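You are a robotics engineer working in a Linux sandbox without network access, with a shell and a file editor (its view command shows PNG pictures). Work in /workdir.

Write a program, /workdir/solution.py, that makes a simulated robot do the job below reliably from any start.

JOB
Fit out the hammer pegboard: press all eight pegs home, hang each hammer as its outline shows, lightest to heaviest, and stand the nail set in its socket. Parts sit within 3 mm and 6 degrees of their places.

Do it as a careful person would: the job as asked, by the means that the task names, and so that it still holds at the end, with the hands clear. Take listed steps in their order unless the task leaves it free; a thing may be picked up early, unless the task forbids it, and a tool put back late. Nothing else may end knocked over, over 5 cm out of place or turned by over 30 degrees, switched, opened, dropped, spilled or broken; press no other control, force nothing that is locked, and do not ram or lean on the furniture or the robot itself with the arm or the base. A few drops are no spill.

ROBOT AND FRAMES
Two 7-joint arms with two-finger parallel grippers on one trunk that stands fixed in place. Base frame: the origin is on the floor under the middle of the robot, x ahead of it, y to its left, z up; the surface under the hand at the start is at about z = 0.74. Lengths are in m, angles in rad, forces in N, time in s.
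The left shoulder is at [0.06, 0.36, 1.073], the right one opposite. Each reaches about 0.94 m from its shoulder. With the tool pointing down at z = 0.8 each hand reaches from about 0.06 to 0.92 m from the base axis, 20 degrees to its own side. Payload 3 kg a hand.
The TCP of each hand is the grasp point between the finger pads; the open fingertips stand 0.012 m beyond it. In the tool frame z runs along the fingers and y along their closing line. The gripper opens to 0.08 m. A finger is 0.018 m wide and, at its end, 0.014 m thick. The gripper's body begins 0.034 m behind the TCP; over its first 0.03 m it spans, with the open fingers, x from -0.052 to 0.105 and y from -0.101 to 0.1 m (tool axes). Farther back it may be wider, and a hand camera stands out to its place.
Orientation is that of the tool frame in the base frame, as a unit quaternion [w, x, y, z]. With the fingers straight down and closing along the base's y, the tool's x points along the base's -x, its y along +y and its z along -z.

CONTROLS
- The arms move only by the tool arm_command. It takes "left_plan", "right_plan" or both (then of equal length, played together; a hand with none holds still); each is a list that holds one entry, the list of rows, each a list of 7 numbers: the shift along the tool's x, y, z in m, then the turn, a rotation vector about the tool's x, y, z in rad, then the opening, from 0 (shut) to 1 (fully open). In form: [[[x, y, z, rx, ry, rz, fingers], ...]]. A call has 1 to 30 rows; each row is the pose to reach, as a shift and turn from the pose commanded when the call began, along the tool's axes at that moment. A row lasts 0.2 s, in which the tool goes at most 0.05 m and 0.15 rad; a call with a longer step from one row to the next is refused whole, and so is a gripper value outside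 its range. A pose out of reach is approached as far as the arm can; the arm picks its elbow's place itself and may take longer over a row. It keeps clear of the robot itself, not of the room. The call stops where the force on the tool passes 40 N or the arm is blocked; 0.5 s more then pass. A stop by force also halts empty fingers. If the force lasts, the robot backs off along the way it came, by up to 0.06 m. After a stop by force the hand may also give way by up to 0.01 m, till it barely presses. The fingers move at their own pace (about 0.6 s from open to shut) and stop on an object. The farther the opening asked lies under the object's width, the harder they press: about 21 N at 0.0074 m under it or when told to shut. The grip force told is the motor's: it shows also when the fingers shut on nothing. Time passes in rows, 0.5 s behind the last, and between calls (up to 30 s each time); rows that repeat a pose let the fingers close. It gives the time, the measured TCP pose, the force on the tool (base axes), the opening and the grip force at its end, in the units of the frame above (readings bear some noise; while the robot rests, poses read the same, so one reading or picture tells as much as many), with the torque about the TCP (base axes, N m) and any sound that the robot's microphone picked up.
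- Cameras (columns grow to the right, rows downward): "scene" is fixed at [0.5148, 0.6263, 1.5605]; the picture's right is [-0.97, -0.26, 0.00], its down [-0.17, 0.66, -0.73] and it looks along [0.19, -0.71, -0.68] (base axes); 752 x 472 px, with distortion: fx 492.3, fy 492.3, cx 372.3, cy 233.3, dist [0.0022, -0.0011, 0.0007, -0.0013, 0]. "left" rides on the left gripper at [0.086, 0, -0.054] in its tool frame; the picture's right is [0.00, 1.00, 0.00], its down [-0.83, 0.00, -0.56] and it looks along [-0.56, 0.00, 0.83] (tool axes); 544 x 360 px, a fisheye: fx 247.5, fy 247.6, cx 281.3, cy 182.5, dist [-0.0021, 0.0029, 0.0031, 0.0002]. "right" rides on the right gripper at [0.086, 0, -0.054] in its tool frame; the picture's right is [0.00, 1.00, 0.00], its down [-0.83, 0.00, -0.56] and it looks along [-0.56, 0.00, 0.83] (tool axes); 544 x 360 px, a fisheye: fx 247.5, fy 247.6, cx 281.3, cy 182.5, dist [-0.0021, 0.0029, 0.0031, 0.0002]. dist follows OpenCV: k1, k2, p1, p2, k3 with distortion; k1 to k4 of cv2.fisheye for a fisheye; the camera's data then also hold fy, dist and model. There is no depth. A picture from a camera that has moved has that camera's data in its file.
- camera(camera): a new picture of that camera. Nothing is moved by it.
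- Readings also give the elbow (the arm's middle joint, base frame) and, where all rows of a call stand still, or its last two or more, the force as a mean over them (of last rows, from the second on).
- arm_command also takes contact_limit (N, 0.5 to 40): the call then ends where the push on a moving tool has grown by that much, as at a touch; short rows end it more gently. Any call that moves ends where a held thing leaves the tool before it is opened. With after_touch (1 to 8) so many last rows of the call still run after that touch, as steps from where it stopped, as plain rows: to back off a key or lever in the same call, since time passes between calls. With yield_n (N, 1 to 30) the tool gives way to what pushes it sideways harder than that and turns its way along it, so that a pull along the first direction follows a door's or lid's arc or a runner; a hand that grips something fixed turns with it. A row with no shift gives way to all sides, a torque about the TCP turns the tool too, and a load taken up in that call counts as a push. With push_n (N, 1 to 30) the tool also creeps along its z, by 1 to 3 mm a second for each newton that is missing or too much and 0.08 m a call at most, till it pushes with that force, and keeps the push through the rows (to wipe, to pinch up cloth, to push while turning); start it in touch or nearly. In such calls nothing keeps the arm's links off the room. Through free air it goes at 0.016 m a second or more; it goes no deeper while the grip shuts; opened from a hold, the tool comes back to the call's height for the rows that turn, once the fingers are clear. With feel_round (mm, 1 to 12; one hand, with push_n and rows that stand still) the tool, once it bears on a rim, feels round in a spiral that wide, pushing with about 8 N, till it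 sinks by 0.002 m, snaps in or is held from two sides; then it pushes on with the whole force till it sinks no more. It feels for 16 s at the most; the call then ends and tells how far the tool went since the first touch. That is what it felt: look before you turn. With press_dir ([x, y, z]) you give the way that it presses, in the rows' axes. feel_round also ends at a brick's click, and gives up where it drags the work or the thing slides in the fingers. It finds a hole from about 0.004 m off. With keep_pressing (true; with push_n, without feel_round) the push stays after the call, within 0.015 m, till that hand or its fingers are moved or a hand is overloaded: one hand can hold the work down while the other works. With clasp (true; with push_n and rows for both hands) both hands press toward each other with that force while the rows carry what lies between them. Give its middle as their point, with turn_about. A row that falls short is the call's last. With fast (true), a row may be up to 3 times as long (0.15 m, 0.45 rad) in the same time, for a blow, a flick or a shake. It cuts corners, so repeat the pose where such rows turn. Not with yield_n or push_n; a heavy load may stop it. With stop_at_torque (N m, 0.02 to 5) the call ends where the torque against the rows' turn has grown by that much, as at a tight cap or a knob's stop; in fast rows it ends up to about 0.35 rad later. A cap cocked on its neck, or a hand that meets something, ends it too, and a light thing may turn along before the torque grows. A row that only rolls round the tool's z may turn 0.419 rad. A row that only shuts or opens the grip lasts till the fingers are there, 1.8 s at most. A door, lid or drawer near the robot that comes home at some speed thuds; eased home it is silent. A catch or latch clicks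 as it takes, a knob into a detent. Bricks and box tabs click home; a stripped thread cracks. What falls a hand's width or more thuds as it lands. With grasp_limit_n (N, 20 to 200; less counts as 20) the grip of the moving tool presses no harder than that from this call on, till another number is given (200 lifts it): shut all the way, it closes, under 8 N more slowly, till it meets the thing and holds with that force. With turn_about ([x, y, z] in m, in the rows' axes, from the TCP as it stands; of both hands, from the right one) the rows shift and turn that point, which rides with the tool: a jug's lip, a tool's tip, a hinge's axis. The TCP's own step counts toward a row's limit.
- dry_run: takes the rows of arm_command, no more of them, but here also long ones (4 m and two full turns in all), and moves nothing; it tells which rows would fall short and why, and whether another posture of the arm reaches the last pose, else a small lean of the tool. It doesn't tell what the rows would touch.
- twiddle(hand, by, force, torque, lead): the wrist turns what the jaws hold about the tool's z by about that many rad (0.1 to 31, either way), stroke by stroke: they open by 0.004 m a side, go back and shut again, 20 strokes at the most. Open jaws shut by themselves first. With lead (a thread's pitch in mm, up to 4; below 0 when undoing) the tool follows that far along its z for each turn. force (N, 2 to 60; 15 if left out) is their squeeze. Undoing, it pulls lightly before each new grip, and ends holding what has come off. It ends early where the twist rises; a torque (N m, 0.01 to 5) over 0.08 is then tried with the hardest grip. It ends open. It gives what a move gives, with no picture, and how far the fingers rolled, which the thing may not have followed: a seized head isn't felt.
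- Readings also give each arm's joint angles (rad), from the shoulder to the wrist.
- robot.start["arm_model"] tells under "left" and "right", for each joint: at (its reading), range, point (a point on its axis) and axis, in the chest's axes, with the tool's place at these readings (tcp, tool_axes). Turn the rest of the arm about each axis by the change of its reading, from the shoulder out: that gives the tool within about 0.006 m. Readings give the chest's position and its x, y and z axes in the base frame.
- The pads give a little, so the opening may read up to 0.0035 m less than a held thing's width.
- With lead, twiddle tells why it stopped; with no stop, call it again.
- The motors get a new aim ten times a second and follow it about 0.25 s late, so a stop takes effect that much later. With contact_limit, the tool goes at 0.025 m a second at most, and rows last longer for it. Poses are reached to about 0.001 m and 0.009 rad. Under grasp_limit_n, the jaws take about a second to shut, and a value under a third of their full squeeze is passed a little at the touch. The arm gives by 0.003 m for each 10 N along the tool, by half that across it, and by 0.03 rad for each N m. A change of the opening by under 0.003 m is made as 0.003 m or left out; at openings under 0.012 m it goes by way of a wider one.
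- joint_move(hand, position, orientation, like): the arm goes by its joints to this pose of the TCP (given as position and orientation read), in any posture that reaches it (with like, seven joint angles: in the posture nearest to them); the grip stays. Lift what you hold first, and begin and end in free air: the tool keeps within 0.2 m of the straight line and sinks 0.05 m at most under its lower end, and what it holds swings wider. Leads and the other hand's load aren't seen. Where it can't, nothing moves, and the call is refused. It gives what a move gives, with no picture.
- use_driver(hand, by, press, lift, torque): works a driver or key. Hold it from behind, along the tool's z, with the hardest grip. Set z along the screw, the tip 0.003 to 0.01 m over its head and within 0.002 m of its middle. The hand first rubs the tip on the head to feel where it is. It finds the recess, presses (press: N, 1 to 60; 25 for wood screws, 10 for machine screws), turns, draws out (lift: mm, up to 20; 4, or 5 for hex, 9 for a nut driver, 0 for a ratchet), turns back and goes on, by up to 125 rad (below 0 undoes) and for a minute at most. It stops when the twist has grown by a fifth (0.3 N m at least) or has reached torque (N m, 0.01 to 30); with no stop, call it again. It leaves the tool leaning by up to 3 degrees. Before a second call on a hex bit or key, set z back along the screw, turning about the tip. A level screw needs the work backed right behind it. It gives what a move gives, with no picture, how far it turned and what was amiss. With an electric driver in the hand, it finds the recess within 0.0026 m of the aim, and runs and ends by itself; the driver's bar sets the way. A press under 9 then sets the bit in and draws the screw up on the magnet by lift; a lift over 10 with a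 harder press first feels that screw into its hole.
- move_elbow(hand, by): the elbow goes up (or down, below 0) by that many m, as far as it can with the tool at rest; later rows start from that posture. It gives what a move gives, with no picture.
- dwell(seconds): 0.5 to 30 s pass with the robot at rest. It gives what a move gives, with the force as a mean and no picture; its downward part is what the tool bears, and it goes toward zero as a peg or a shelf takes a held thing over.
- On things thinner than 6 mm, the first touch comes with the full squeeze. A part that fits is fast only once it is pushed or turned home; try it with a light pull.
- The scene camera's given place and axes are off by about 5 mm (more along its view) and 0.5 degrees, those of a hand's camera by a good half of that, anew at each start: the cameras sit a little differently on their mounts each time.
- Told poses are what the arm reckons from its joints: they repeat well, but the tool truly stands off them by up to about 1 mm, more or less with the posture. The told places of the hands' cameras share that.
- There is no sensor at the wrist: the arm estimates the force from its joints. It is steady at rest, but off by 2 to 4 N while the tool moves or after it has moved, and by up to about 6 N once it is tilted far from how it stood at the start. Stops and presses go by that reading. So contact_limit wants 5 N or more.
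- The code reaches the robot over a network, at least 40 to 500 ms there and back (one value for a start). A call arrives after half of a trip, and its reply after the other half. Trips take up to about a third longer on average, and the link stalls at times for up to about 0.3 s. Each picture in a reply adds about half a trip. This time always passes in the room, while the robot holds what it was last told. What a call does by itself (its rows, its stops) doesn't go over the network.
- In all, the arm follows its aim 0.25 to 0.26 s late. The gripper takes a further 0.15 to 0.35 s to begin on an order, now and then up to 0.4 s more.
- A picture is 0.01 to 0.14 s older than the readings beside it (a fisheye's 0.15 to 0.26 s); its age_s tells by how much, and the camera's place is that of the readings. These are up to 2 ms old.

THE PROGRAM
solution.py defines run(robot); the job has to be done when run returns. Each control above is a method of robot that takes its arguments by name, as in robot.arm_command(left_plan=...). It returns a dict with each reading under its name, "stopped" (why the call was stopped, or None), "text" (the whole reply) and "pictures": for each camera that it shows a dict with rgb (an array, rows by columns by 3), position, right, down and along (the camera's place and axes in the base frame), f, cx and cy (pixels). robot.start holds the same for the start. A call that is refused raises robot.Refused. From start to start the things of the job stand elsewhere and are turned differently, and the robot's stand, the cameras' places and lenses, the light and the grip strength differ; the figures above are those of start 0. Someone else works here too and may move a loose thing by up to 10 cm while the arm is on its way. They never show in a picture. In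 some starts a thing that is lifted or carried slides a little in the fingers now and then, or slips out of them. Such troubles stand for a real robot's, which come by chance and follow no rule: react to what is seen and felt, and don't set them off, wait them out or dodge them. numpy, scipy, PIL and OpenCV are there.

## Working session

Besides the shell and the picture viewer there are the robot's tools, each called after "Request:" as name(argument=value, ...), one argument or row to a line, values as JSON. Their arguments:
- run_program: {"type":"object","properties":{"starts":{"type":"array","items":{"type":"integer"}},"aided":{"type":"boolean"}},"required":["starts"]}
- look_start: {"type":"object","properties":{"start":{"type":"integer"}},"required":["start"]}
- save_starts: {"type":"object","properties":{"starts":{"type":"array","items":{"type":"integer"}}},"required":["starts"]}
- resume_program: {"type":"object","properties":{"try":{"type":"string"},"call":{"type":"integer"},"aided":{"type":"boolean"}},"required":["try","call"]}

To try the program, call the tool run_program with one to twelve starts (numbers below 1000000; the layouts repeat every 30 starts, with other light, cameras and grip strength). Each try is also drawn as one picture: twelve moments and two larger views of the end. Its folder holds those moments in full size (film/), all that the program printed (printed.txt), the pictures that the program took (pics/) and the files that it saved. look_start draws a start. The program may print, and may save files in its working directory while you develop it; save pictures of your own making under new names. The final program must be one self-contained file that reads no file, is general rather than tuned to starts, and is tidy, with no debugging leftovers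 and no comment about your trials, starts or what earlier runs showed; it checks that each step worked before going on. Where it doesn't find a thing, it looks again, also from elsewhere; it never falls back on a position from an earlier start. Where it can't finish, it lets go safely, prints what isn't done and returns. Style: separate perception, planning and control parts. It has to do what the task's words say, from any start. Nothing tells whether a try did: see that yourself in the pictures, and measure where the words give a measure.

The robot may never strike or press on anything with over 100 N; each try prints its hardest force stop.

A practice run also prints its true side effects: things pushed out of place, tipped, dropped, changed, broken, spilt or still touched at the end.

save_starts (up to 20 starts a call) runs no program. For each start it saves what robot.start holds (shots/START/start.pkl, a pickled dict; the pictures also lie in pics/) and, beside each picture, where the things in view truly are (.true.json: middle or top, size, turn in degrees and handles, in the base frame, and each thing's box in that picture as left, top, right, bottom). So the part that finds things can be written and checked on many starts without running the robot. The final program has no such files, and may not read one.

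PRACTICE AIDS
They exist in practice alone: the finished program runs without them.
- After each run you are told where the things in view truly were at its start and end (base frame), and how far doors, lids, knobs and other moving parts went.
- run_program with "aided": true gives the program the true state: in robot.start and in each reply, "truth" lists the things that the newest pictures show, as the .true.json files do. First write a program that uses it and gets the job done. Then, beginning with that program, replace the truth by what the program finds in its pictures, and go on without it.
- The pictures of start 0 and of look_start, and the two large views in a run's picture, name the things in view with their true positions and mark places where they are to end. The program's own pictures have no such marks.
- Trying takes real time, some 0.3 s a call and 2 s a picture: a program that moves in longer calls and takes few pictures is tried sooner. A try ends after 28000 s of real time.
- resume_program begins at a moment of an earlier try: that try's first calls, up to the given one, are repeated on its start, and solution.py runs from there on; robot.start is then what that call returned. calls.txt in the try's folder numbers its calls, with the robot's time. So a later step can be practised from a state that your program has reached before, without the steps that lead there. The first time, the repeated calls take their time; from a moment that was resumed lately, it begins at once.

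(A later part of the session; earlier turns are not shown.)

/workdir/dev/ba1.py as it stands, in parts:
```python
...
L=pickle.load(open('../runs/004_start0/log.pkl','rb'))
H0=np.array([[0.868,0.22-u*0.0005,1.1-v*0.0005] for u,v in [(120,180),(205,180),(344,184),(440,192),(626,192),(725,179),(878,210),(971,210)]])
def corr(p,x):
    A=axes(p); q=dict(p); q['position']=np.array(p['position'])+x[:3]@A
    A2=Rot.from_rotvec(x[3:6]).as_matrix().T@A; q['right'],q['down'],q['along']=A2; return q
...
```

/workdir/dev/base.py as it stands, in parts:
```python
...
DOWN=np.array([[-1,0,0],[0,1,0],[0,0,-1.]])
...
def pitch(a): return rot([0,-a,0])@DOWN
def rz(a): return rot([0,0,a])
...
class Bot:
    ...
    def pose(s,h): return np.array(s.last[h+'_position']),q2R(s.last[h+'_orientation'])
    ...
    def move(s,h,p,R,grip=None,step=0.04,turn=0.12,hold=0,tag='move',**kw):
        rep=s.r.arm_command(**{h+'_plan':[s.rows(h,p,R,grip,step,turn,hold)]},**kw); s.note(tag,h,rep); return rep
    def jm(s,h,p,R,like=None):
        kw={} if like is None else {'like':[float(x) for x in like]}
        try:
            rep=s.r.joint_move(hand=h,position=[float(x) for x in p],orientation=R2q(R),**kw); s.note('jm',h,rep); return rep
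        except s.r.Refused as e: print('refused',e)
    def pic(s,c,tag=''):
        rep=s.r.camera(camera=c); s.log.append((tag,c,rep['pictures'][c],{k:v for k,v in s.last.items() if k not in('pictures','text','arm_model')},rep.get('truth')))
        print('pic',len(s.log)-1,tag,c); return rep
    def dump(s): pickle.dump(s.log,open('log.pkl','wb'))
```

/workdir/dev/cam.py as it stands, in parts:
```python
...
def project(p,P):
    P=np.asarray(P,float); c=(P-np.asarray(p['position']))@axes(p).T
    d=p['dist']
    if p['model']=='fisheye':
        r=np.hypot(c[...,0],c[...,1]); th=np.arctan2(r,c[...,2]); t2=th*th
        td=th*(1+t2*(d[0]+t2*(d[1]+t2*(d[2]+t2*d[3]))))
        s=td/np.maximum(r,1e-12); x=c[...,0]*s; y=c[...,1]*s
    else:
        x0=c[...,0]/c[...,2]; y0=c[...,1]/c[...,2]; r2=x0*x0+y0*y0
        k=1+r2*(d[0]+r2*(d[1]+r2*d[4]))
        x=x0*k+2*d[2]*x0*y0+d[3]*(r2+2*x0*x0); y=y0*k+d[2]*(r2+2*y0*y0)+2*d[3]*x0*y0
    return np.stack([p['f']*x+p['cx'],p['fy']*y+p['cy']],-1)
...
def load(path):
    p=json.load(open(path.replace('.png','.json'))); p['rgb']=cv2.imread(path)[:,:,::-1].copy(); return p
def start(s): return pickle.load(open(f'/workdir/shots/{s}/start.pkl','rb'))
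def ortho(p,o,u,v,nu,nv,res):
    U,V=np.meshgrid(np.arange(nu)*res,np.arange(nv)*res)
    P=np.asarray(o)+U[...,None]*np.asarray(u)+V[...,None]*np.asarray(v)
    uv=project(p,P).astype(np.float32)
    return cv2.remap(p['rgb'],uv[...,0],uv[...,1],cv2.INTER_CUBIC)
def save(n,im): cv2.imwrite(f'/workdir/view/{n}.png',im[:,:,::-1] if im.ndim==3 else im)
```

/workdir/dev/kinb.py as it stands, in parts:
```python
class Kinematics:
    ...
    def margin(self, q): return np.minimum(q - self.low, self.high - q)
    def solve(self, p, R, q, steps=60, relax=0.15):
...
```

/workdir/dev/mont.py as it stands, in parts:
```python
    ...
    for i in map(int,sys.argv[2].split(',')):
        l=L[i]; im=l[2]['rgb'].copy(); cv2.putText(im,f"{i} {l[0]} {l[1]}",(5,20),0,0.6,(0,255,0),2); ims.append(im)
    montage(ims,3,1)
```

View /workdir/view/a.png

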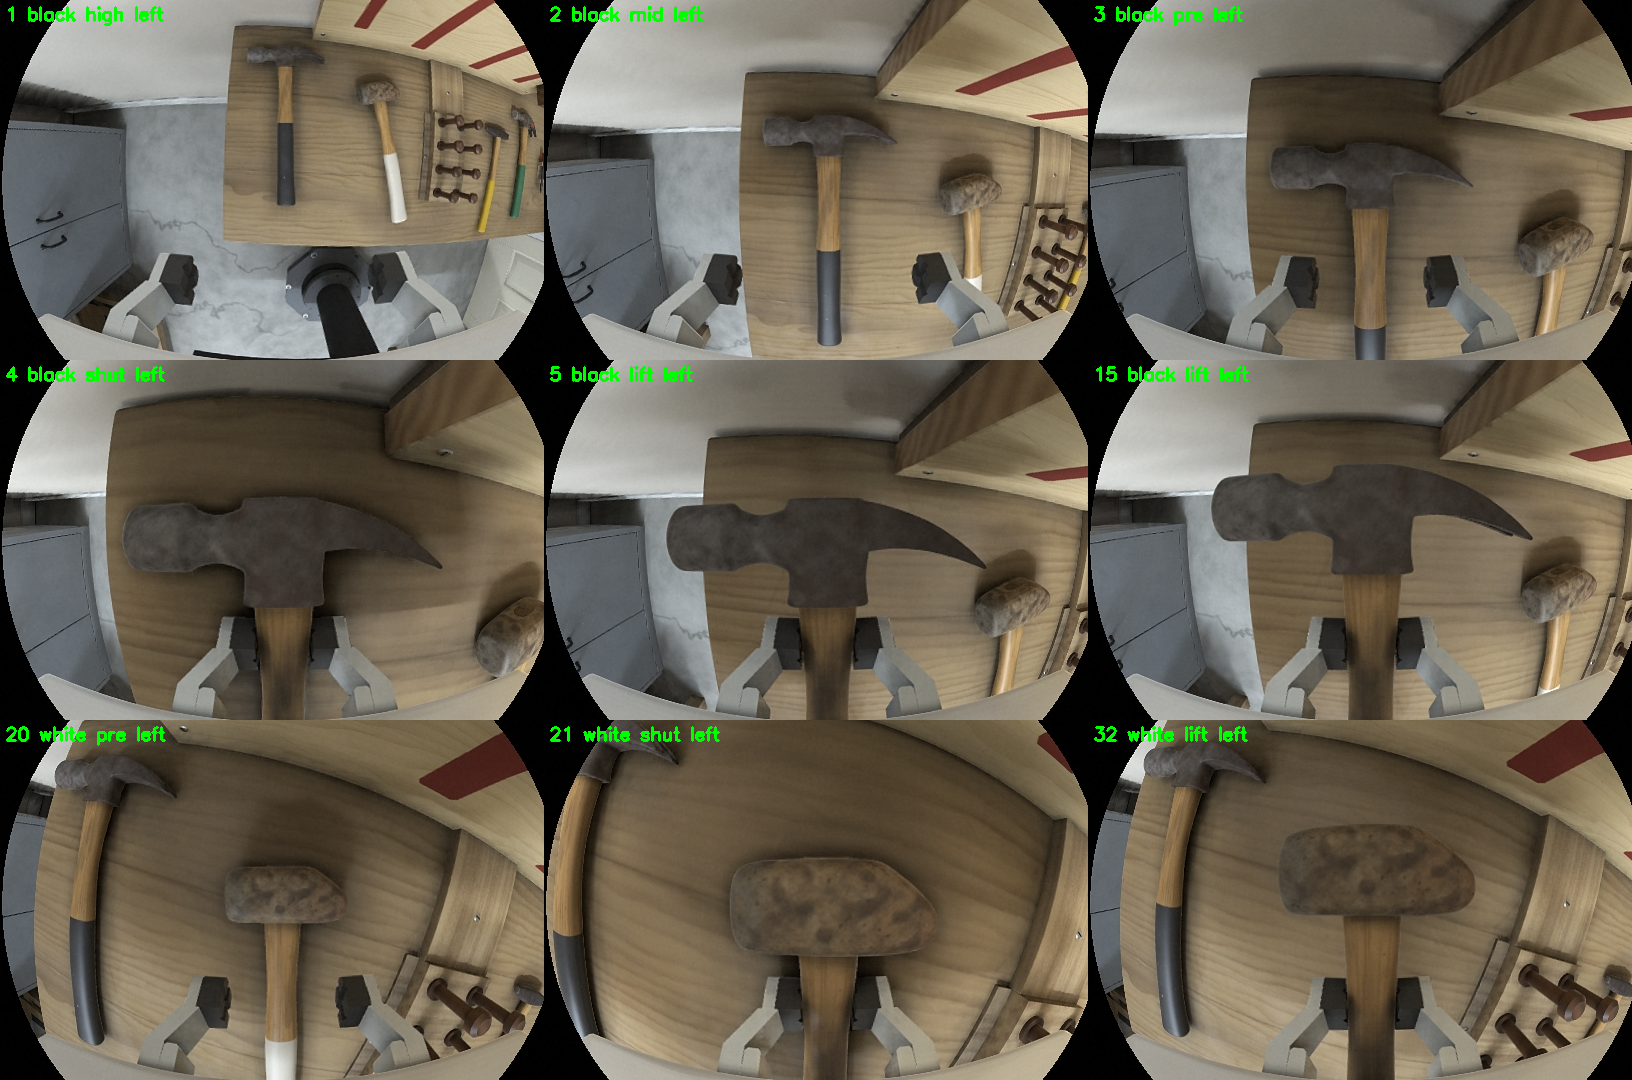

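```bash
cd /workdir/dev; cat > ext1.py <<'E'
from cam import *
from scipy.optimize import least_squares
from scipy.ndimage import map_coordinates
from scipy.spatial.transform import Rotation as Rot
np.set_printoptions(precision=4,suppress=True,linewidth=200)
exec(open('ba1.py').read().split("def res(x)")[0].split("np.set_printoptions(precision=4,suppress=True,linewidth=200)")[1])
obs=[o for o in obs]
idx=sorted({o[0] for o in obs})
def unpack(x):
    H=np.c_[np.full(8,0.870),x[6:22].reshape(8,2)]; E=x[22:].reshape(-1,6); return H,E
def cams(x):
    H,E=unpack(x); return {i:corr(corr(L[i][2],x[:6]),E[k]) for k,i in enumerate(idx)}
def res(x):
    H,E=unpack(x); C=cams(x)
    return np.concatenate([(project(C[i],H[j])-uv)/0.15 for i,j,uv,r in obs]+[x[:3]/0.003,x[3:6]/0.005,(E[:,:3]/0.0006).ravel(),(E[:,3:]/0.002).ravel()])
r=least_squares(res,np.r_[np.zeros(6),H0[:,1:].ravel(),np.zeros(6*len(idx))],loss='soft_l1',x_scale=1e-3)
H,E=unpack(r.x); print(r.x[:6]); print(H-[0.87,-0.065,0.74]); print(E); print(np.abs(r.fun[:2*len(obs)]).mean()*0.15)
C=cams(r.x); pickle.dump((C,H),open('boardcams.pkl','wb'))
ims=[ortho(C[i],[0.870,0.225,1.1],[0,-1,0],[0,0,-1],1160,740,0.0005) for i in (1,3,4,5)]
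save('a',np.vstack([np.hstack(ims[:2]),np.hstack(ims[2:])])[::1,::1])
E
python ext1.py
```

```text
71 0.0059173214949362705
[-0.0001 -0.0025  0.0043  0.0035 -0.0046  0.0015]
[[ 0.      0.221   0.2662]
 [ 0.      0.1789  0.2665]
 [ 0.      0.1103  0.2646]
 [ 0.      0.0632  0.2604]
 [ 0.     -0.0288  0.2601]
 [ 0.     -0.0778  0.2667]
 [ 0.     -0.1542  0.251 ]
 [ 0.     -0.2002  0.2509]]
[[ 0.0012  0.0002  0.0006 -0.0006  0.0005  0.0016]
 [ 0.0012 -0.0001 -0.      0.0002  0.0015 -0.0009]
 [ 0.0011 -0.0004  0.0001  0.0006  0.0018  0.0005]
 [ 0.0011 -0.     -0.0005  0.0001  0.0031  0.0004]
 [ 0.0016 -0.0004 -0.0005  0.0008  0.0029 -0.0011]
 [ 0.0001 -0.      0.0001  0.0001  0.002   0.0003]
 [-0.0006  0.0001 -0.0003 -0.0001 -0.001  -0.0002]
 [-0.0007 -0.      0.0001  0.0001 -0.0026  0.0001]
 [-0.0001 -0.0002 -0.0004  0.0002 -0.0021 -0.0013]
 [-0.0005 -0.0005  0.      0.0007 -0.0015 -0.0012]
 [-0.0013  0.0002  0.0003 -0.0002 -0.0007  0.0006]
 [-0.0005  0.0004  0.0001 -0.0005 -0.0013  0.0005]
 [-0.001   0.0008  0.0008 -0.0009 -0.0022  0.0009]]
0.03741277889255982
```

View /workdir/view/a.png

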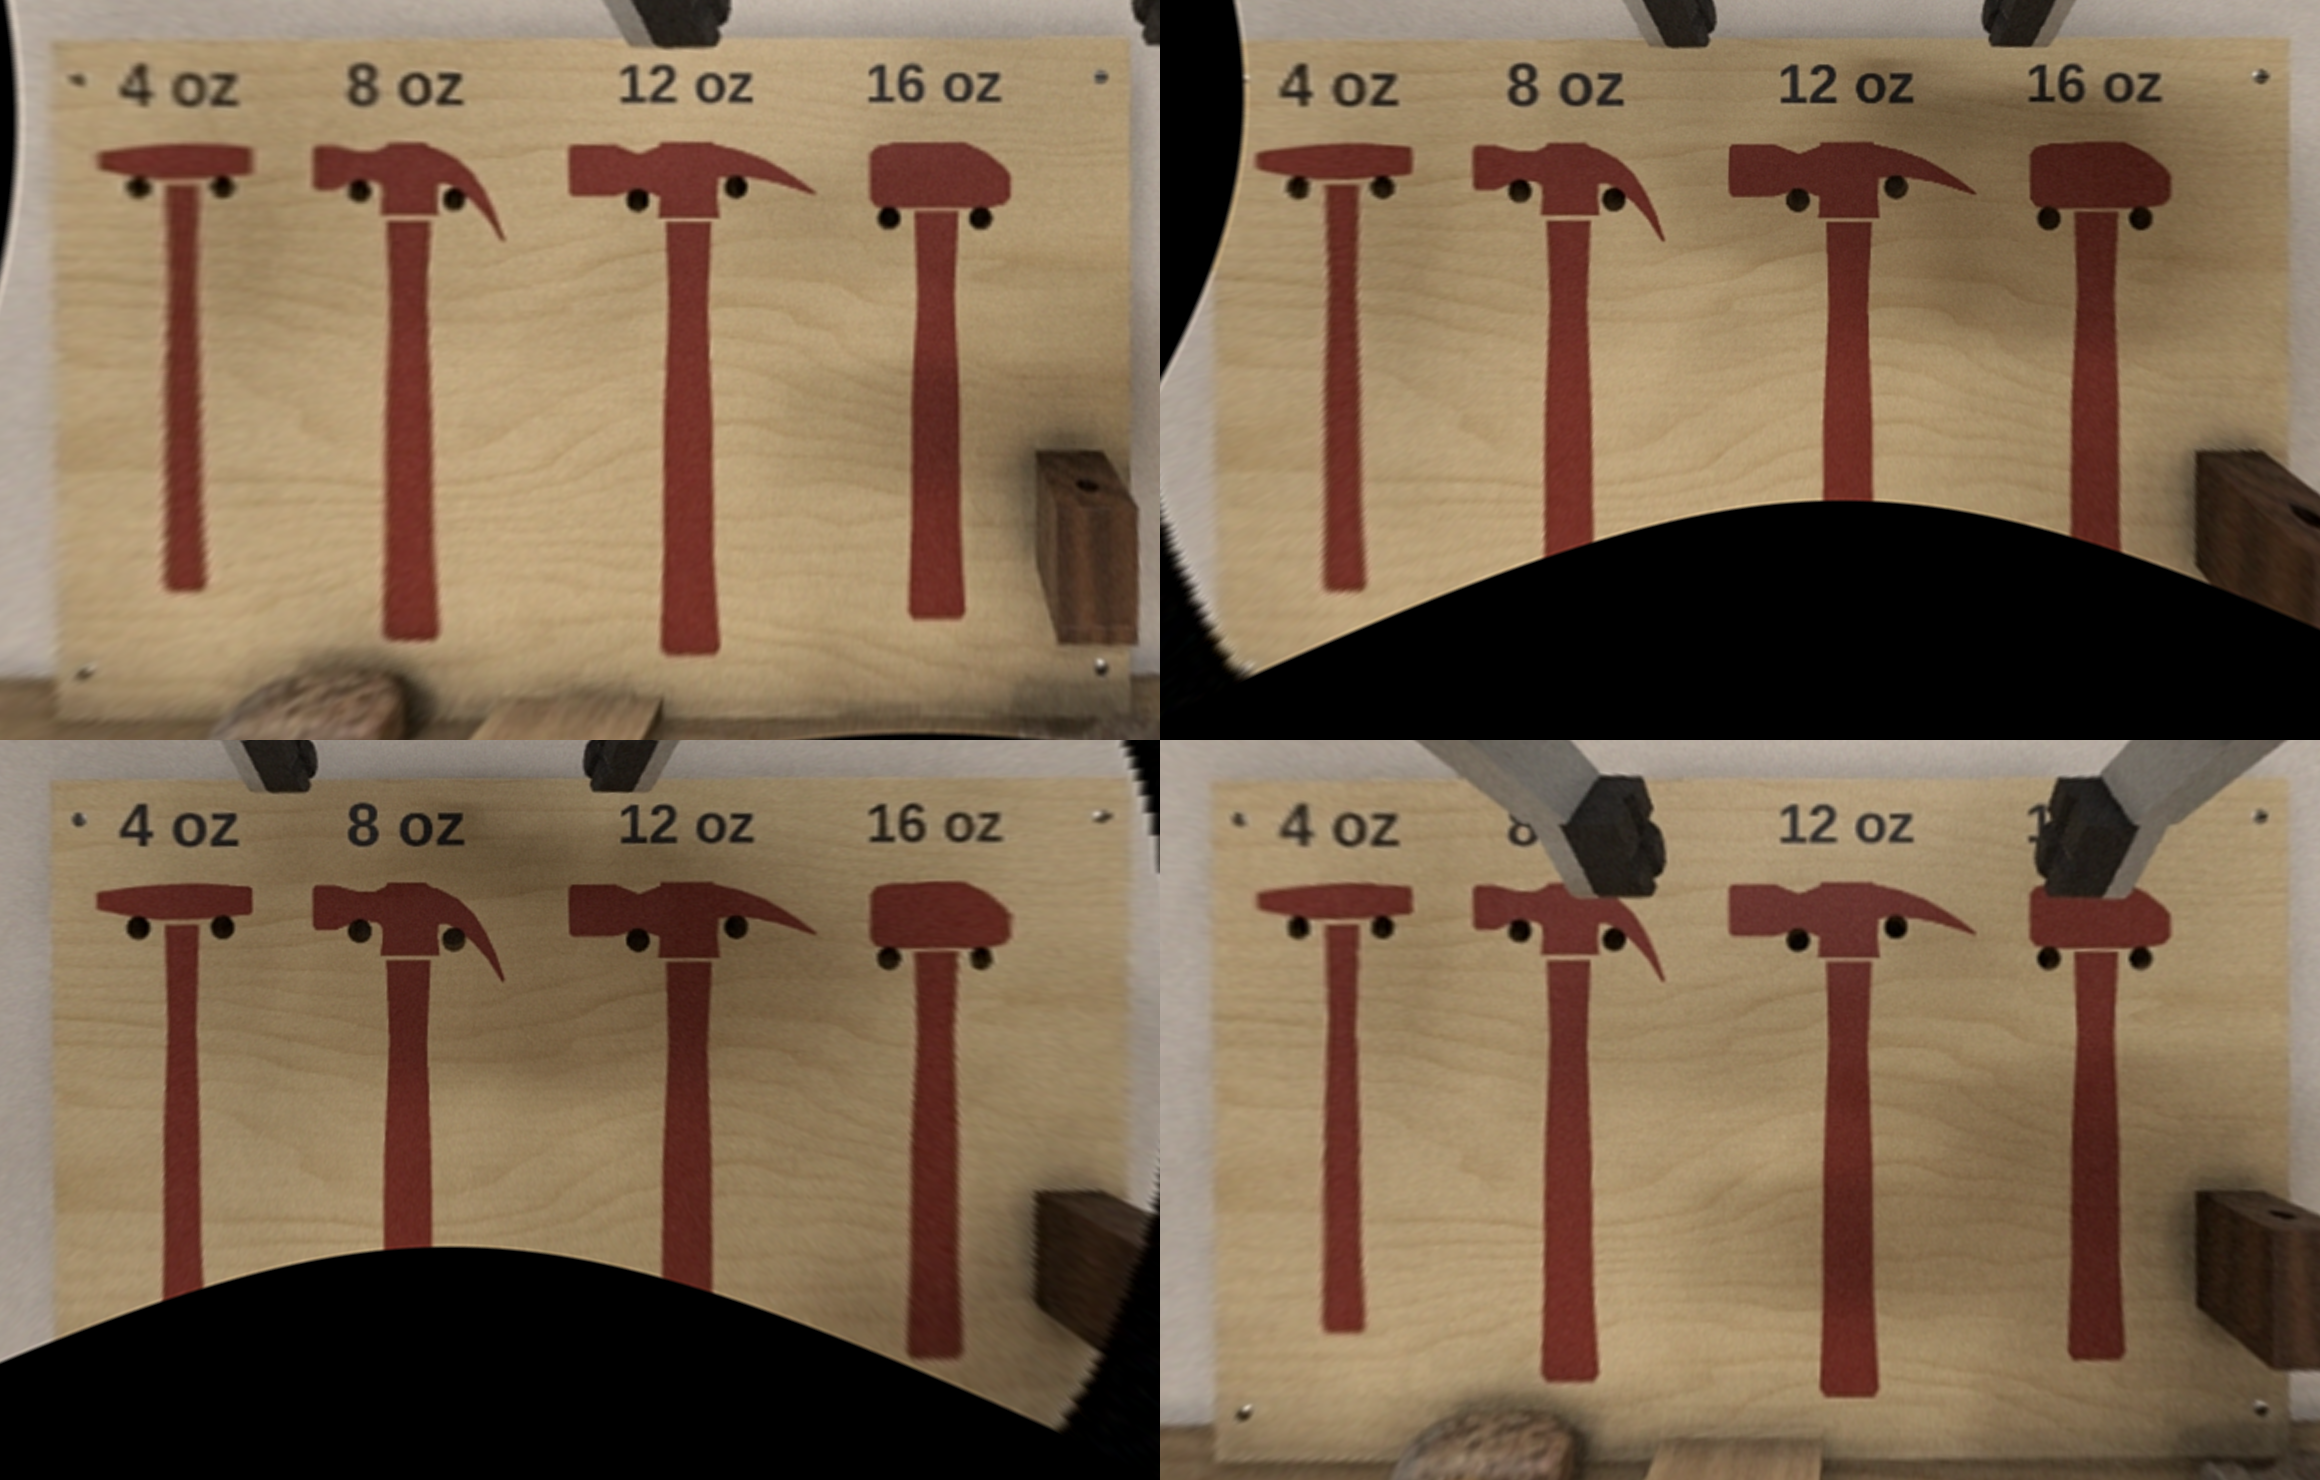

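```bash
cd /workdir/dev; cat > ext2.py <<'E'
from cam import *
np.set_printoptions(precision=1,suppress=True,linewidth=200)
C,H=pickle.load(open('boardcams.pkl','rb'))
res=0.0002; out=[]; prof={}
for k,name in enumerate(['yellow','green','black','white']):
    y0=(H[2*k,1]+H[2*k+1,1])/2
    o=np.array([0.870,y0+0.075,1.04]); nu,nv=750,1400
    U,V=np.meshgrid(np.arange(nu)*res,np.arange(nv)*res); P=o+U[...,None]*np.array([0,-1,0])+V[...,None]*np.array([0,0,-1])
    S=0;W=0
    for i,p in C.items():
        uv=project(p,P); d=P-p['position']; r=np.linalg.norm(d,axis=-1)
        w=((d[...,0]/r)/r)**6*((uv[...,0]>40)&(uv[...,0]<504)&(uv[...,1]>3)&(uv[...,1]<245))
        w=w*np.clip(np.minimum(uv[...,1]-3,245-uv[...,1])/15,0,1)
        im=ortho(p,o,[0,-1,0],[0,0,-1],nu,nv,res).astype(np.float32)
        g=im[...,1]; bg=cv2.GaussianBlur(cv2.dilate(cv2.GaussianBlur(g,(0,0),4),np.ones((161,161))),(0,0),40)+1
        S=S+(im/bg[...,None])*w[...,None]; W=W+w
    M=S/(W[...,None]+1e-9); prof[name]=(M,y0); out.append(np.clip(M*170,0,255).astype(np.uint8))
pickle.dump(prof,open('prof.pkl','wb'))
ims=[]
for im in out:
    im=cv2.resize(im[:350],None,fx=1.4,fy=1.4)
    for t in range(0,151,10): cv2.line(im,(int(t*7),0),(int(t*7),8),(0,0,255)); cv2.putText(im,str(75-t),(int(t*7)-8,20),0,0.35,(0,0,255))
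    for t in range(0,70,10): cv2.line(im,(0,int(t*7)),(8,int(t*7)),(0,0,255)); cv2.putText(im,str(300-t),(10,int(t*7)+4),0,0.35,(0,0,255))
    ims.append(im)
save('a',np.vstack([np.hstack(ims[:2]),np.hstack(ims[2:])]))
E
python ext2.py
```

```text
(no output)
```

View /workdir/view/a.png

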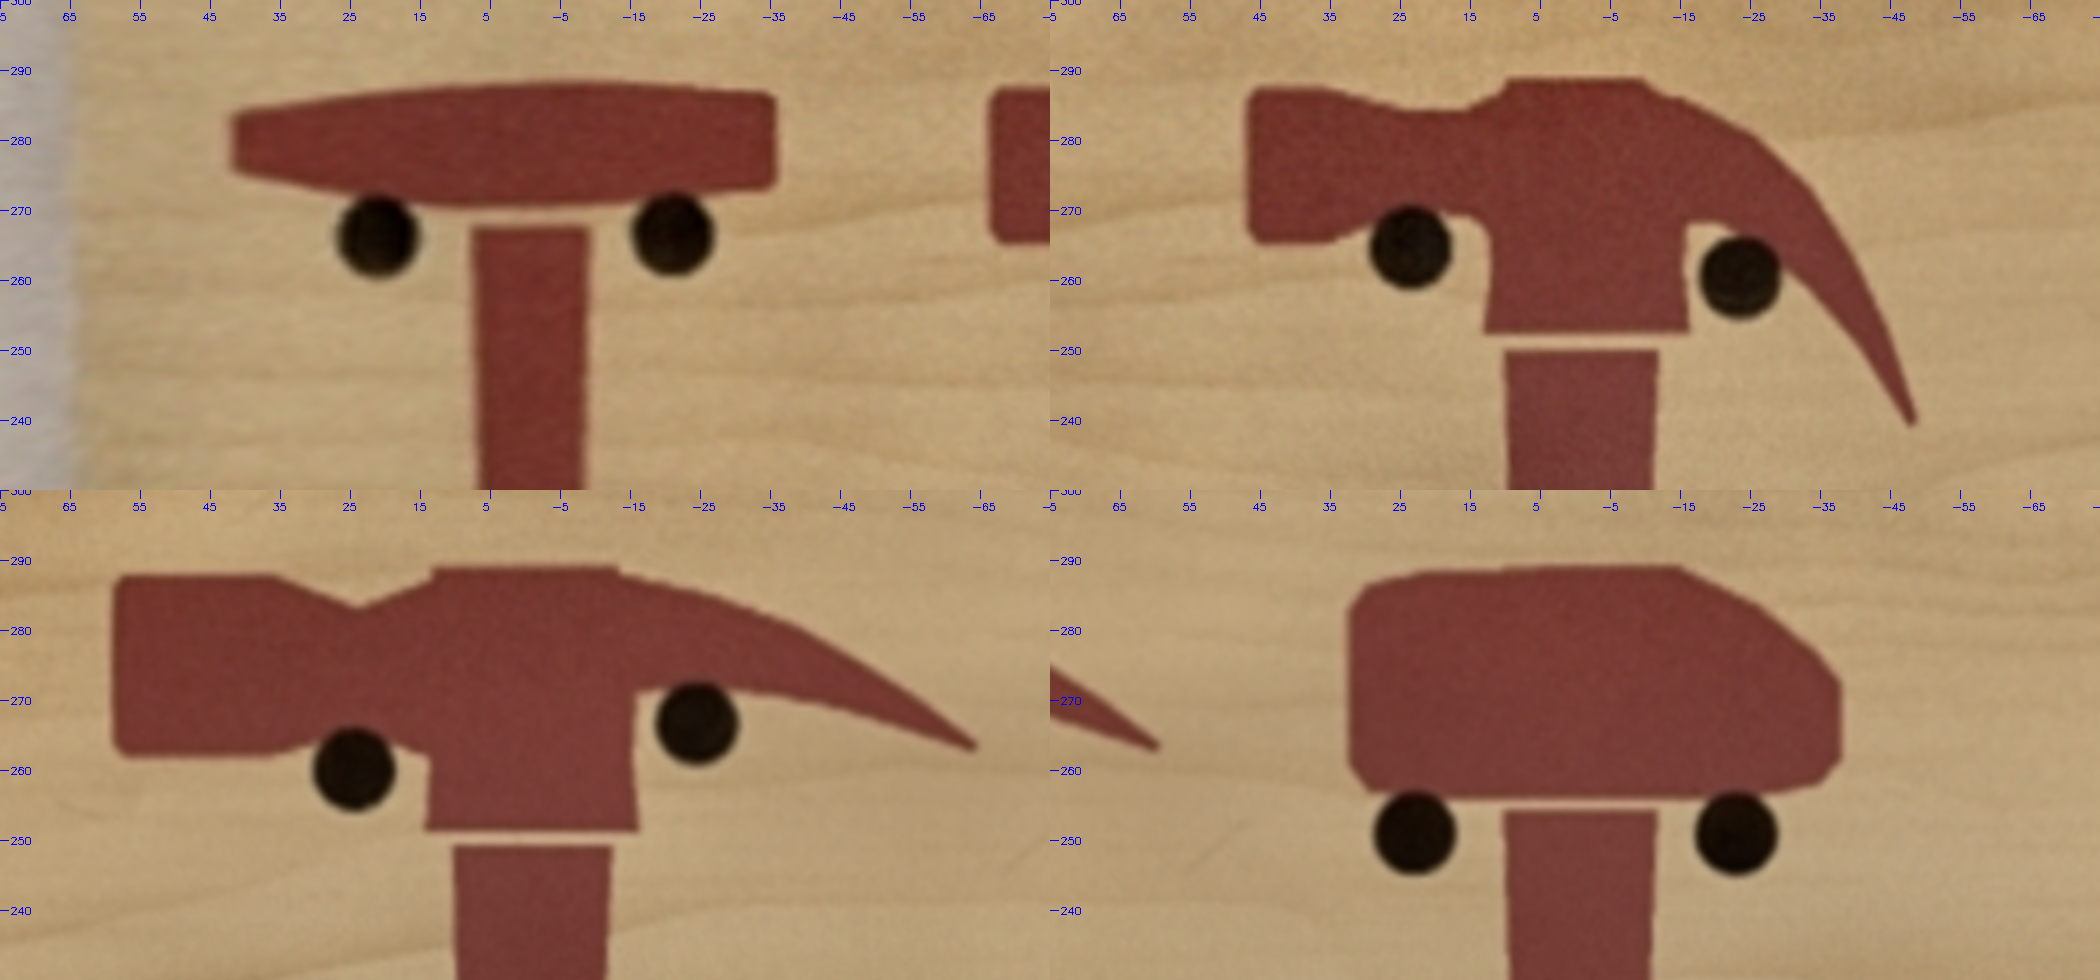

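```bash
cd /workdir/dev; cat > ext3.py <<'E'
from cam import *
from skimage import measure
E
python -c "import skimage" 2>&1 | tail -1
cat > ext3.py <<'E'
from cam import *
np.set_printoptions(precision=1,suppress=True,linewidth=200)
prof=pickle.load(open('prof.pkl','rb'))
for name,(M,y0) in prof.items():
    g=cv2.resize(M[...,1].astype(np.float32),None,fx=4,fy=4,interpolation=cv2.INTER_CUBIC); r=0.05
    hi=np.median(g[20:120,1000:2000]); lo=np.median(g[380:420,1400:1600]); 
    bg=cv2.blur(cv2.erode(cv2.dilate(g[::8,::8],np.ones((101,101))),np.ones((61,61))),(15,15)); bg=cv2.resize(bg,g.shape[::-1])
    m=(g/bg<(1+lo/hi)/2*0.975).astype(np.uint8)
    cs,_=cv2.findContours(m,cv2.RETR_LIST,cv2.CHAIN_APPROX_NONE)
    f=lambda c:np.c_[75-(c[:,0,0]-1.5)*r,300-(c[:,0,1]-1.5)*r]
    for c in cs:
        if cv2.pointPolygonTest(c,(1500,400),False)>0: print(name,'head',f(cv2.approxPolyDP(c,5,True)).round(1).tolist())
        if cv2.pointPolygonTest(c,(1500,2000),False)>0:
            q=f(c); print(name,'handle z',q[:,1].min().round(1),q[:,1].max().round(1)); o=[]
            for z in list(np.arange(q[:,1].max()//10*10-5,q[:,1].min()+3,-10))+[q[:,1].min()+4,q[:,1].min()+1]:
                k=np.abs(q[:,1]-z)<(1.5 if z>q[:,1].min()+5 else 0.2); a=q[k&(q[:,0]>-1),0].mean(); b=q[k&(q[:,0]<-1),0].mean(); o.append((round(z),round((a+b)/2,1),round((a-b)/2,1)))
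            print(' '.join(f'{a}:{b}/{c}' for a,b,c in o))
E
python ext3.py
cat > e8.py <<'E'
rng=np.random.default_rng(0)
def best(K,p,R,q0,n=40):
    s=np.array(q0)+rng.normal(0,0.3,(n,7))
    q,ok=K.solve(np.tile(p,(n,1)),np.tile(R,(n,1,1)),s,steps=40); q=q[ok]
    if not len(q): return None
    return q[(np.minimum(K.margin(q).min(1),0.3)-0.1*np.abs(q-q0).max(1)).argmax()]
def run(robot):
    b=Bot(robot); K={h:Kinematics(robot.start['arm_model'][h],np.array(robot.start['chest position'])) for h in('left','right')}
    truth=b.pic('scene')['truth']
    for h,names in (('left',[('black',0.258),('white',0.24)]),('right',[('yellow',0.225),('green',0.25),('nail',0.05)])):
        o='right' if h=='left' else 'left'
        b.move(o,(0.4,0.5 if o=='left' else -0.5,1.15),DOWN)
        for name,L in names:
            t=[t for t in truth if name in t['name']][0]; a=np.radians(t['yaw']+90); u=np.array([np.cos(a),np.sin(a),0])
            P=np.array(t['centre'])+u*(L/2-0.025)
            for yaw,pit,dist in ((0,0.0,0.17),(0,0.35,0.16),(1.0,0.1,0.16),(-1.0,0.1,0.16)):
                R=rz(yaw)@pitch(pit); along=R@[-0.56,0,0.83]; p=P-along*dist-R@[0.086,0,-0.054]
                p[2]=max(p[2],0.835)
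                q=best(K[h],p,R,b.last[h+'_joint angles'])
                if q is None: continue
                if b.jm(h,p,R,q): b.pic(h,f'{name} {yaw} {pit}')
        b.move(h,b.pose(h)[0]+[-0.1,0,0.25],b.pose(h)[1])
    b.dump(); print(' '*1500)
E
cd ..; cat dev/base.py dev/kinb.py dev/e8.py > solution.py
```

```text
ModuleNotFoundError: No module named 'skimage'
yellow handle z 63.6 268.1
255:-0.7/8.2 245:-0.8/7.9 235:-0.8/7.7 225:-0.7/7.4 215:-0.7/7.2 205:-0.7/7.7 195:-0.6/8.0 185:-0.7/8.2 175:-0.6/8.6 165:-0.6/8.9 155:-0.7/8.9 145:-0.7/8.9 135:-1.2/9.7 125:-1.0/9.4 115:-1.0/9.2 105:-1.1/9.5 95:-1.2/9.8 85:-1.4/10.4 75:-1.7/10.6 68:-1.9/10.5 65:-1.9/9.0
yellow head [[-35.9, 285.0], [-35.5, 286.2], [-33.5, 287.1], [-8.7, 288.6], [10.7, 287.9], [22.9, 286.8], [39.3, 284.6], [40.9, 284.0], [41.8, 283.4], [42.1, 282.6], [42.0, 276.8], [41.3, 275.6], [39.6, 274.9], [25.3, 272.0], [25.0, 271.1], [26.3, 269.5], [27.1, 267.4], [26.9, 264.4], [24.5, 261.2], [22.0, 260.2], [19.9, 260.2], [18.1, 260.8], [16.0, 262.8], [14.9, 266.0], [15.2, 268.5], [16.2, 270.2], [15.5, 270.8], [9.4, 270.1], [0.2, 270.1], [-15.6, 271.0], [-16.0, 270.3], [-15.0, 268.5], [-14.9, 267.0], [-16.0, 263.1], [-16.9, 262.1], [-19.2, 260.6], [-23.0, 260.6], [-25.2, 262.0], [-26.4, 263.4], [-27.0, 264.8], [-27.0, 268.5], [-25.4, 270.8], [-25.4, 271.6], [-29.3, 272.6], [-33.8, 272.7], [-35.7, 273.8], [-36.1, 275.7]]
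green handle z 38.9 250.2
245:-0.8/10.9 235:-0.7/10.5 225:-0.7/10.2 215:-0.6/9.7 205:-0.6/9.8 195:-0.7/10.2 185:-0.6/10.5 175:-0.4/11.0 165:-0.3/11.4 155:-0.4/11.7 145:-0.4/11.8 135:-0.6/12.1 125:-0.6/12.1 115:-0.6/12.1 105:-0.9/12.3 95:-0.8/12.5 85:-1.0/12.6 75:-0.9/13.1 65:-1.4/13.5 55:-1.4/14.0 45:-1.6/14.5 43:-1.6/14.3 40:-1.6/12.2
green head [[47.0, 285.7], [47.1, 268.0], [46.8, 267.0], [45.3, 265.2], [35.4, 265.2], [31.1, 267.1], [29.9, 267.3], [29.4, 266.9], [29.6, 263.0], [28.3, 260.8], [27.4, 259.8], [25.3, 258.7], [22.4, 258.6], [19.6, 259.8], [17.7, 262.6], [17.6, 266.4], [18.6, 268.3], [18.7, 269.1], [15.4, 269.1], [13.3, 267.5], [12.4, 265.8], [12.2, 261.3], [13.2, 253.4], [12.9, 252.4], [-15.6, 252.4], [-16.3, 253.3], [-15.9, 259.7], [-15.4, 261.1], [-15.9, 267.4], [-17.0, 268.1], [-20.6, 268.0], [-22.3, 266.7], [-20.2, 265.7], [-18.0, 263.3], [-17.5, 261.3], [-17.8, 258.4], [-19.2, 256.0], [-20.9, 254.9], [-22.4, 254.4], [-25.8, 254.7], [-28.5, 256.7], [-29.0, 257.5], [-29.9, 261.0], [-30.5, 261.0], [-33.5, 258.5], [-40.8, 250.1], [-47.4, 239.5], [-48.0, 239.3], [-48.6, 239.8], [-48.6, 241.3], [-44.6, 253.4], [-39.7, 263.7], [-33.7, 273.1], [-25.6, 280.9], [-15.2, 286.2], [-12.5, 286.6], [-9.6, 288.8], [-8.5, 289.0], [9.2, 288.9], [11.3, 286.6], [16.5, 284.4], [24.2, 284.4], [36.5, 287.7], [44.7, 287.7], [46.0, 287.2]]
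black handle z 31.4 249.4
235:-0.7/10.9 225:-0.7/10.6 215:-0.6/10.2 205:-0.5/10.1 195:-0.5/10.4 185:-0.4/10.8 175:-0.4/11.4 165:-0.4/11.8 155:-0.3/12.0 145:-0.2/12.4 135:-3.2/15.2 125:-0.5/12.5 115:-0.5/12.6 105:-0.5/12.7 95:-0.6/12.8 85:-0.6/12.9 75:-0.9/13.2 65:-0.9/13.6 55:-1.1/14.0 45:-1.2/14.5 35:-1.3/14.4 35:-1.2/14.6 32:-1.4/12.7
black head [[-64.4, 263.3], [-64.0, 264.4], [-55.2, 271.0], [-39.1, 280.6], [-27.4, 285.0], [-14.0, 287.9], [-12.3, 289.3], [12.5, 289.2], [13.4, 288.7], [13.9, 287.2], [23.7, 283.4], [24.9, 283.6], [35.2, 287.9], [36.6, 288.1], [57.0, 288.0], [58.0, 287.6], [59.0, 286.0], [59.0, 264.6], [58.7, 263.4], [57.6, 262.2], [56.4, 261.8], [37.5, 261.9], [30.5, 263.5], [30.1, 263.2], [30.5, 259.0], [29.7, 257.1], [27.9, 255.1], [25.9, 254.1], [24.2, 253.9], [21.2, 254.9], [19.5, 256.6], [18.7, 258.2], [18.4, 259.8], [19.0, 263.0], [18.7, 263.4], [17.8, 263.4], [14.6, 262.2], [13.8, 261.2], [14.0, 254.1], [14.5, 252.2], [13.8, 251.3], [-15.9, 251.3], [-16.2, 252.2], [-15.3, 262.3], [-15.9, 270.1], [-16.4, 271.0], [-18.4, 271.4], [-19.3, 271.4], [-19.6, 271.0], [-18.4, 267.2], [-18.8, 264.5], [-20.5, 262.0], [-22.0, 261.0], [-23.8, 260.5], [-25.3, 260.5], [-27.0, 261.1], [-28.7, 262.2], [-30.0, 263.9], [-30.7, 266.5], [-30.5, 268.1], [-29.4, 270.6], [-29.4, 271.1], [-30.0, 271.3], [-41.7, 269.6], [-52.2, 266.6], [-62.8, 262.8], [-63.8, 262.7]]
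white handle z 49.9 254.5
245:-0.6/10.7 235:-0.6/10.4 225:-0.6/9.9 215:-0.5/9.5 205:-0.4/9.9 195:-0.4/10.3 185:-0.3/10.7 175:-0.3/11.4 165:-0.2/11.7 155:-0.1/12.0 145:-0.1/12.1 135:-0.2/12.1 125:-0.3/12.4 115:-0.4/12.4 105:-0.4/12.3 95:-0.5/12.5 85:-0.6/13.0 75:-0.6/13.4 65:-0.8/14.0 55:-0.9/14.4 54:-0.9/14.2 51:-0.9/12.3
white head [[-37.8, 272.7], [-34.1, 277.4], [-26.1, 283.8], [-14.7, 289.3], [4.0, 289.3], [9.6, 289.0], [11.1, 288.5], [22.1, 288.5], [29.8, 286.5], [32.5, 282.7], [32.5, 261.2], [29.6, 256.9], [27.8, 256.8], [27.0, 256.3], [28.9, 252.3], [28.9, 249.6], [28.2, 247.7], [27.3, 246.7], [24.9, 245.1], [21.1, 245.1], [19.3, 246.0], [17.8, 247.6], [16.8, 250.8], [17.2, 253.3], [18.3, 255.0], [17.8, 255.8], [-17.5, 255.9], [-18.2, 255.7], [-18.4, 255.1], [-17.5, 253.7], [-16.9, 251.8], [-17.3, 248.4], [-19.5, 245.8], [-22.0, 244.8], [-24.0, 244.8], [-26.6, 246.0], [-28.9, 249.2], [-29.1, 251.5], [-28.8, 252.9], [-27.0, 255.5], [-27.0, 256.4], [-34.3, 257.8], [-35.6, 258.7], [-38.0, 261.6]]
```

Request:
run_program(
  starts=[3],
  aided=true,
)

```text
start 3: the program ran to its end; ended at 60 s after 45 calls; force stops 2, the hardest at 46 N; side effects: none; picture: runs/011_start3/film.png
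truly, at the start (base frame, m): yellow tack hammer middle [0.665, -0.128, 0.748], turned -97.0 degrees; green curved claw hammer middle [0.704, -0.27, 0.751], turned -94.0 degrees; black straight claw hammer middle [0.674, 0.234, 0.752], turned -94.0 degrees; white cross peen hammer middle [0.655, 0.098, 0.753], turned -88.0 degrees; nail set middle [0.684, -0.384, 0.756], turned -90.0 degrees; hammer peg middle [0.622, 0.009, 0.782], turned -90.0 degrees; hammer peg middle [0.622, -0.039, 0.782], turned -90.0 degrees; hammer peg middle [0.664, 0.009, 0.782], turned -90.0 degrees; hammer peg middle [0.664, -0.039, 0.782], turned -90.0 degrees; hammer peg middle [0.706, 0.009, 0.782], turned -90.0 degrees; hammer peg middle [0.706, -0.039, 0.782], turned -90.0 degrees; hammer peg middle [0.748, 0.009, 0.782], turned -90.0 degrees; hammer peg middle [0.748, -0.039, 0.782], turned -90.0 degrees
truly, at the end (base frame, m): yellow tack hammer middle [0.665, -0.128, 0.748], turned -97.0 degrees; green curved claw hammer middle [0.704, -0.27, 0.751], turned -94.0 degrees; black straight claw hammer middle [0.674, 0.234, 0.752], turned -94.0 degrees; white cross peen hammer middle [0.655, 0.098, 0.753], turned -88.0 degrees; nail set middle [0.684, -0.384, 0.756], turned -90.0 degrees; hammer peg middle [0.622, 0.009, 0.782], turned -90.0 degrees; hammer peg middle [0.622, -0.039, 0.782], turned -90.0 degrees; hammer peg middle [0.664, 0.009, 0.782], turned -90.0 degrees; hammer peg middle [0.664, -0.039, 0.782], turned -90.0 degrees; hammer peg middle [0.706, 0.009, 0.782], turned -90.0 degrees; hammer peg middle [0.706, -0.039, 0.782], turned -97.0 degrees; hammer peg middle [0.748, 0.009, 0.782], turned -90.0 degrees; hammer peg middle [0.748, -0.039, 0.782], turned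 -89.0 degrees; worn face middle [0.583, -0.5, 0.757], turned -90.0 degrees; worn face middle [0.583, -0.565, 0.757], turned -90.0 degrees; scrap tray middle [0.71, -0.55, 0.753], turned -90.0 degrees
5] T=[0.1, -0.09, -0.14] o=0.08 g=0.1 q=[-0.567, 0.607, 0.55, 1.95, -0.476, 0.712, 0.272] stop=None pics=[]
pic 17 nail 0 0.0 right
jm         t=51.0 p=[ 0.6538 -0.3844  0.8351] z=[ 0.344 -0.003 -0.939] F=[1.1, -0.1, 1.9] T=[0.36, -0.01, -0.16] o=0.08 g=0.2 q=[-0.602, 0.536, 0.456, 2.197, -0.941, 0.182, 0.668] stop=None pics=[]
pic 18 nail 0 0.35 right
jm         t=53.7 p=[ 0.6773 -0.3938  0.8349] z=[ 0.055  0.087 -0.995] F=[0.3, -0.1, 0.4] T=[-0.01, 0.15, -0.2] o=0.08 g=0.0 q=[-0.941, 0.829, 0.916, 1.941, -0.824, 0.757, -0.579] stop=None pics=[]
pic 19 nail 1.0 0.1 right
jm         t=57.4 p=[ 0.6778 -0.374   0.8352] z=[ 0.054 -0.084 -0.995] F=[-0.3, -1.1, 1.0] T=[0.19, 0.01, -0.09] o=0.08 g=0.0 q=[0.489, 0.602, -0.503, 1.99, 0.344, 0.586, 0.785] stop=None pics=[]
pic 20 nail -1.0 0.1 right
move       t=59.6 p=[ 0.5772 -0.3747  1.0845] z=[ 0.055 -0.087 -0.995] F=[1.4, -0.8, -0.8] T=[0.1, 0.23, -0.13] o=0.08 g=0.0 q=[0.693, -0.166, -0.67, 2.196, -0.222, 1.033, 1.134] stop=None pics=[]
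```

```bash
cd /workdir/dev; cat > m3.py <<'E'
from cam import *
L=pickle.load(open('../runs/011_start3/log.pkl','rb')); ims=[]
for i,l in enumerate(L[1:],1):
    im=cv2.resize(l[2]['rgb'][90:270,150:420],None,fx=1.6,fy=1.6,interpolation=cv2.INTER_CUBIC); im=(255*(im/255)**0.7).astype(np.uint8); cv2.putText(im,f"{i} {l[0]} {l[1]}",(5,20),0,0.6,(0,255,0),2); ims.append(im)
while len(ims)%4: ims.append(ims[0]*0)
save('a',np.vstack([np.hstack(ims[i:i+4]) for i in range(0,len(ims),4)]))
E
python m3.py
```

```text
(no output)
```

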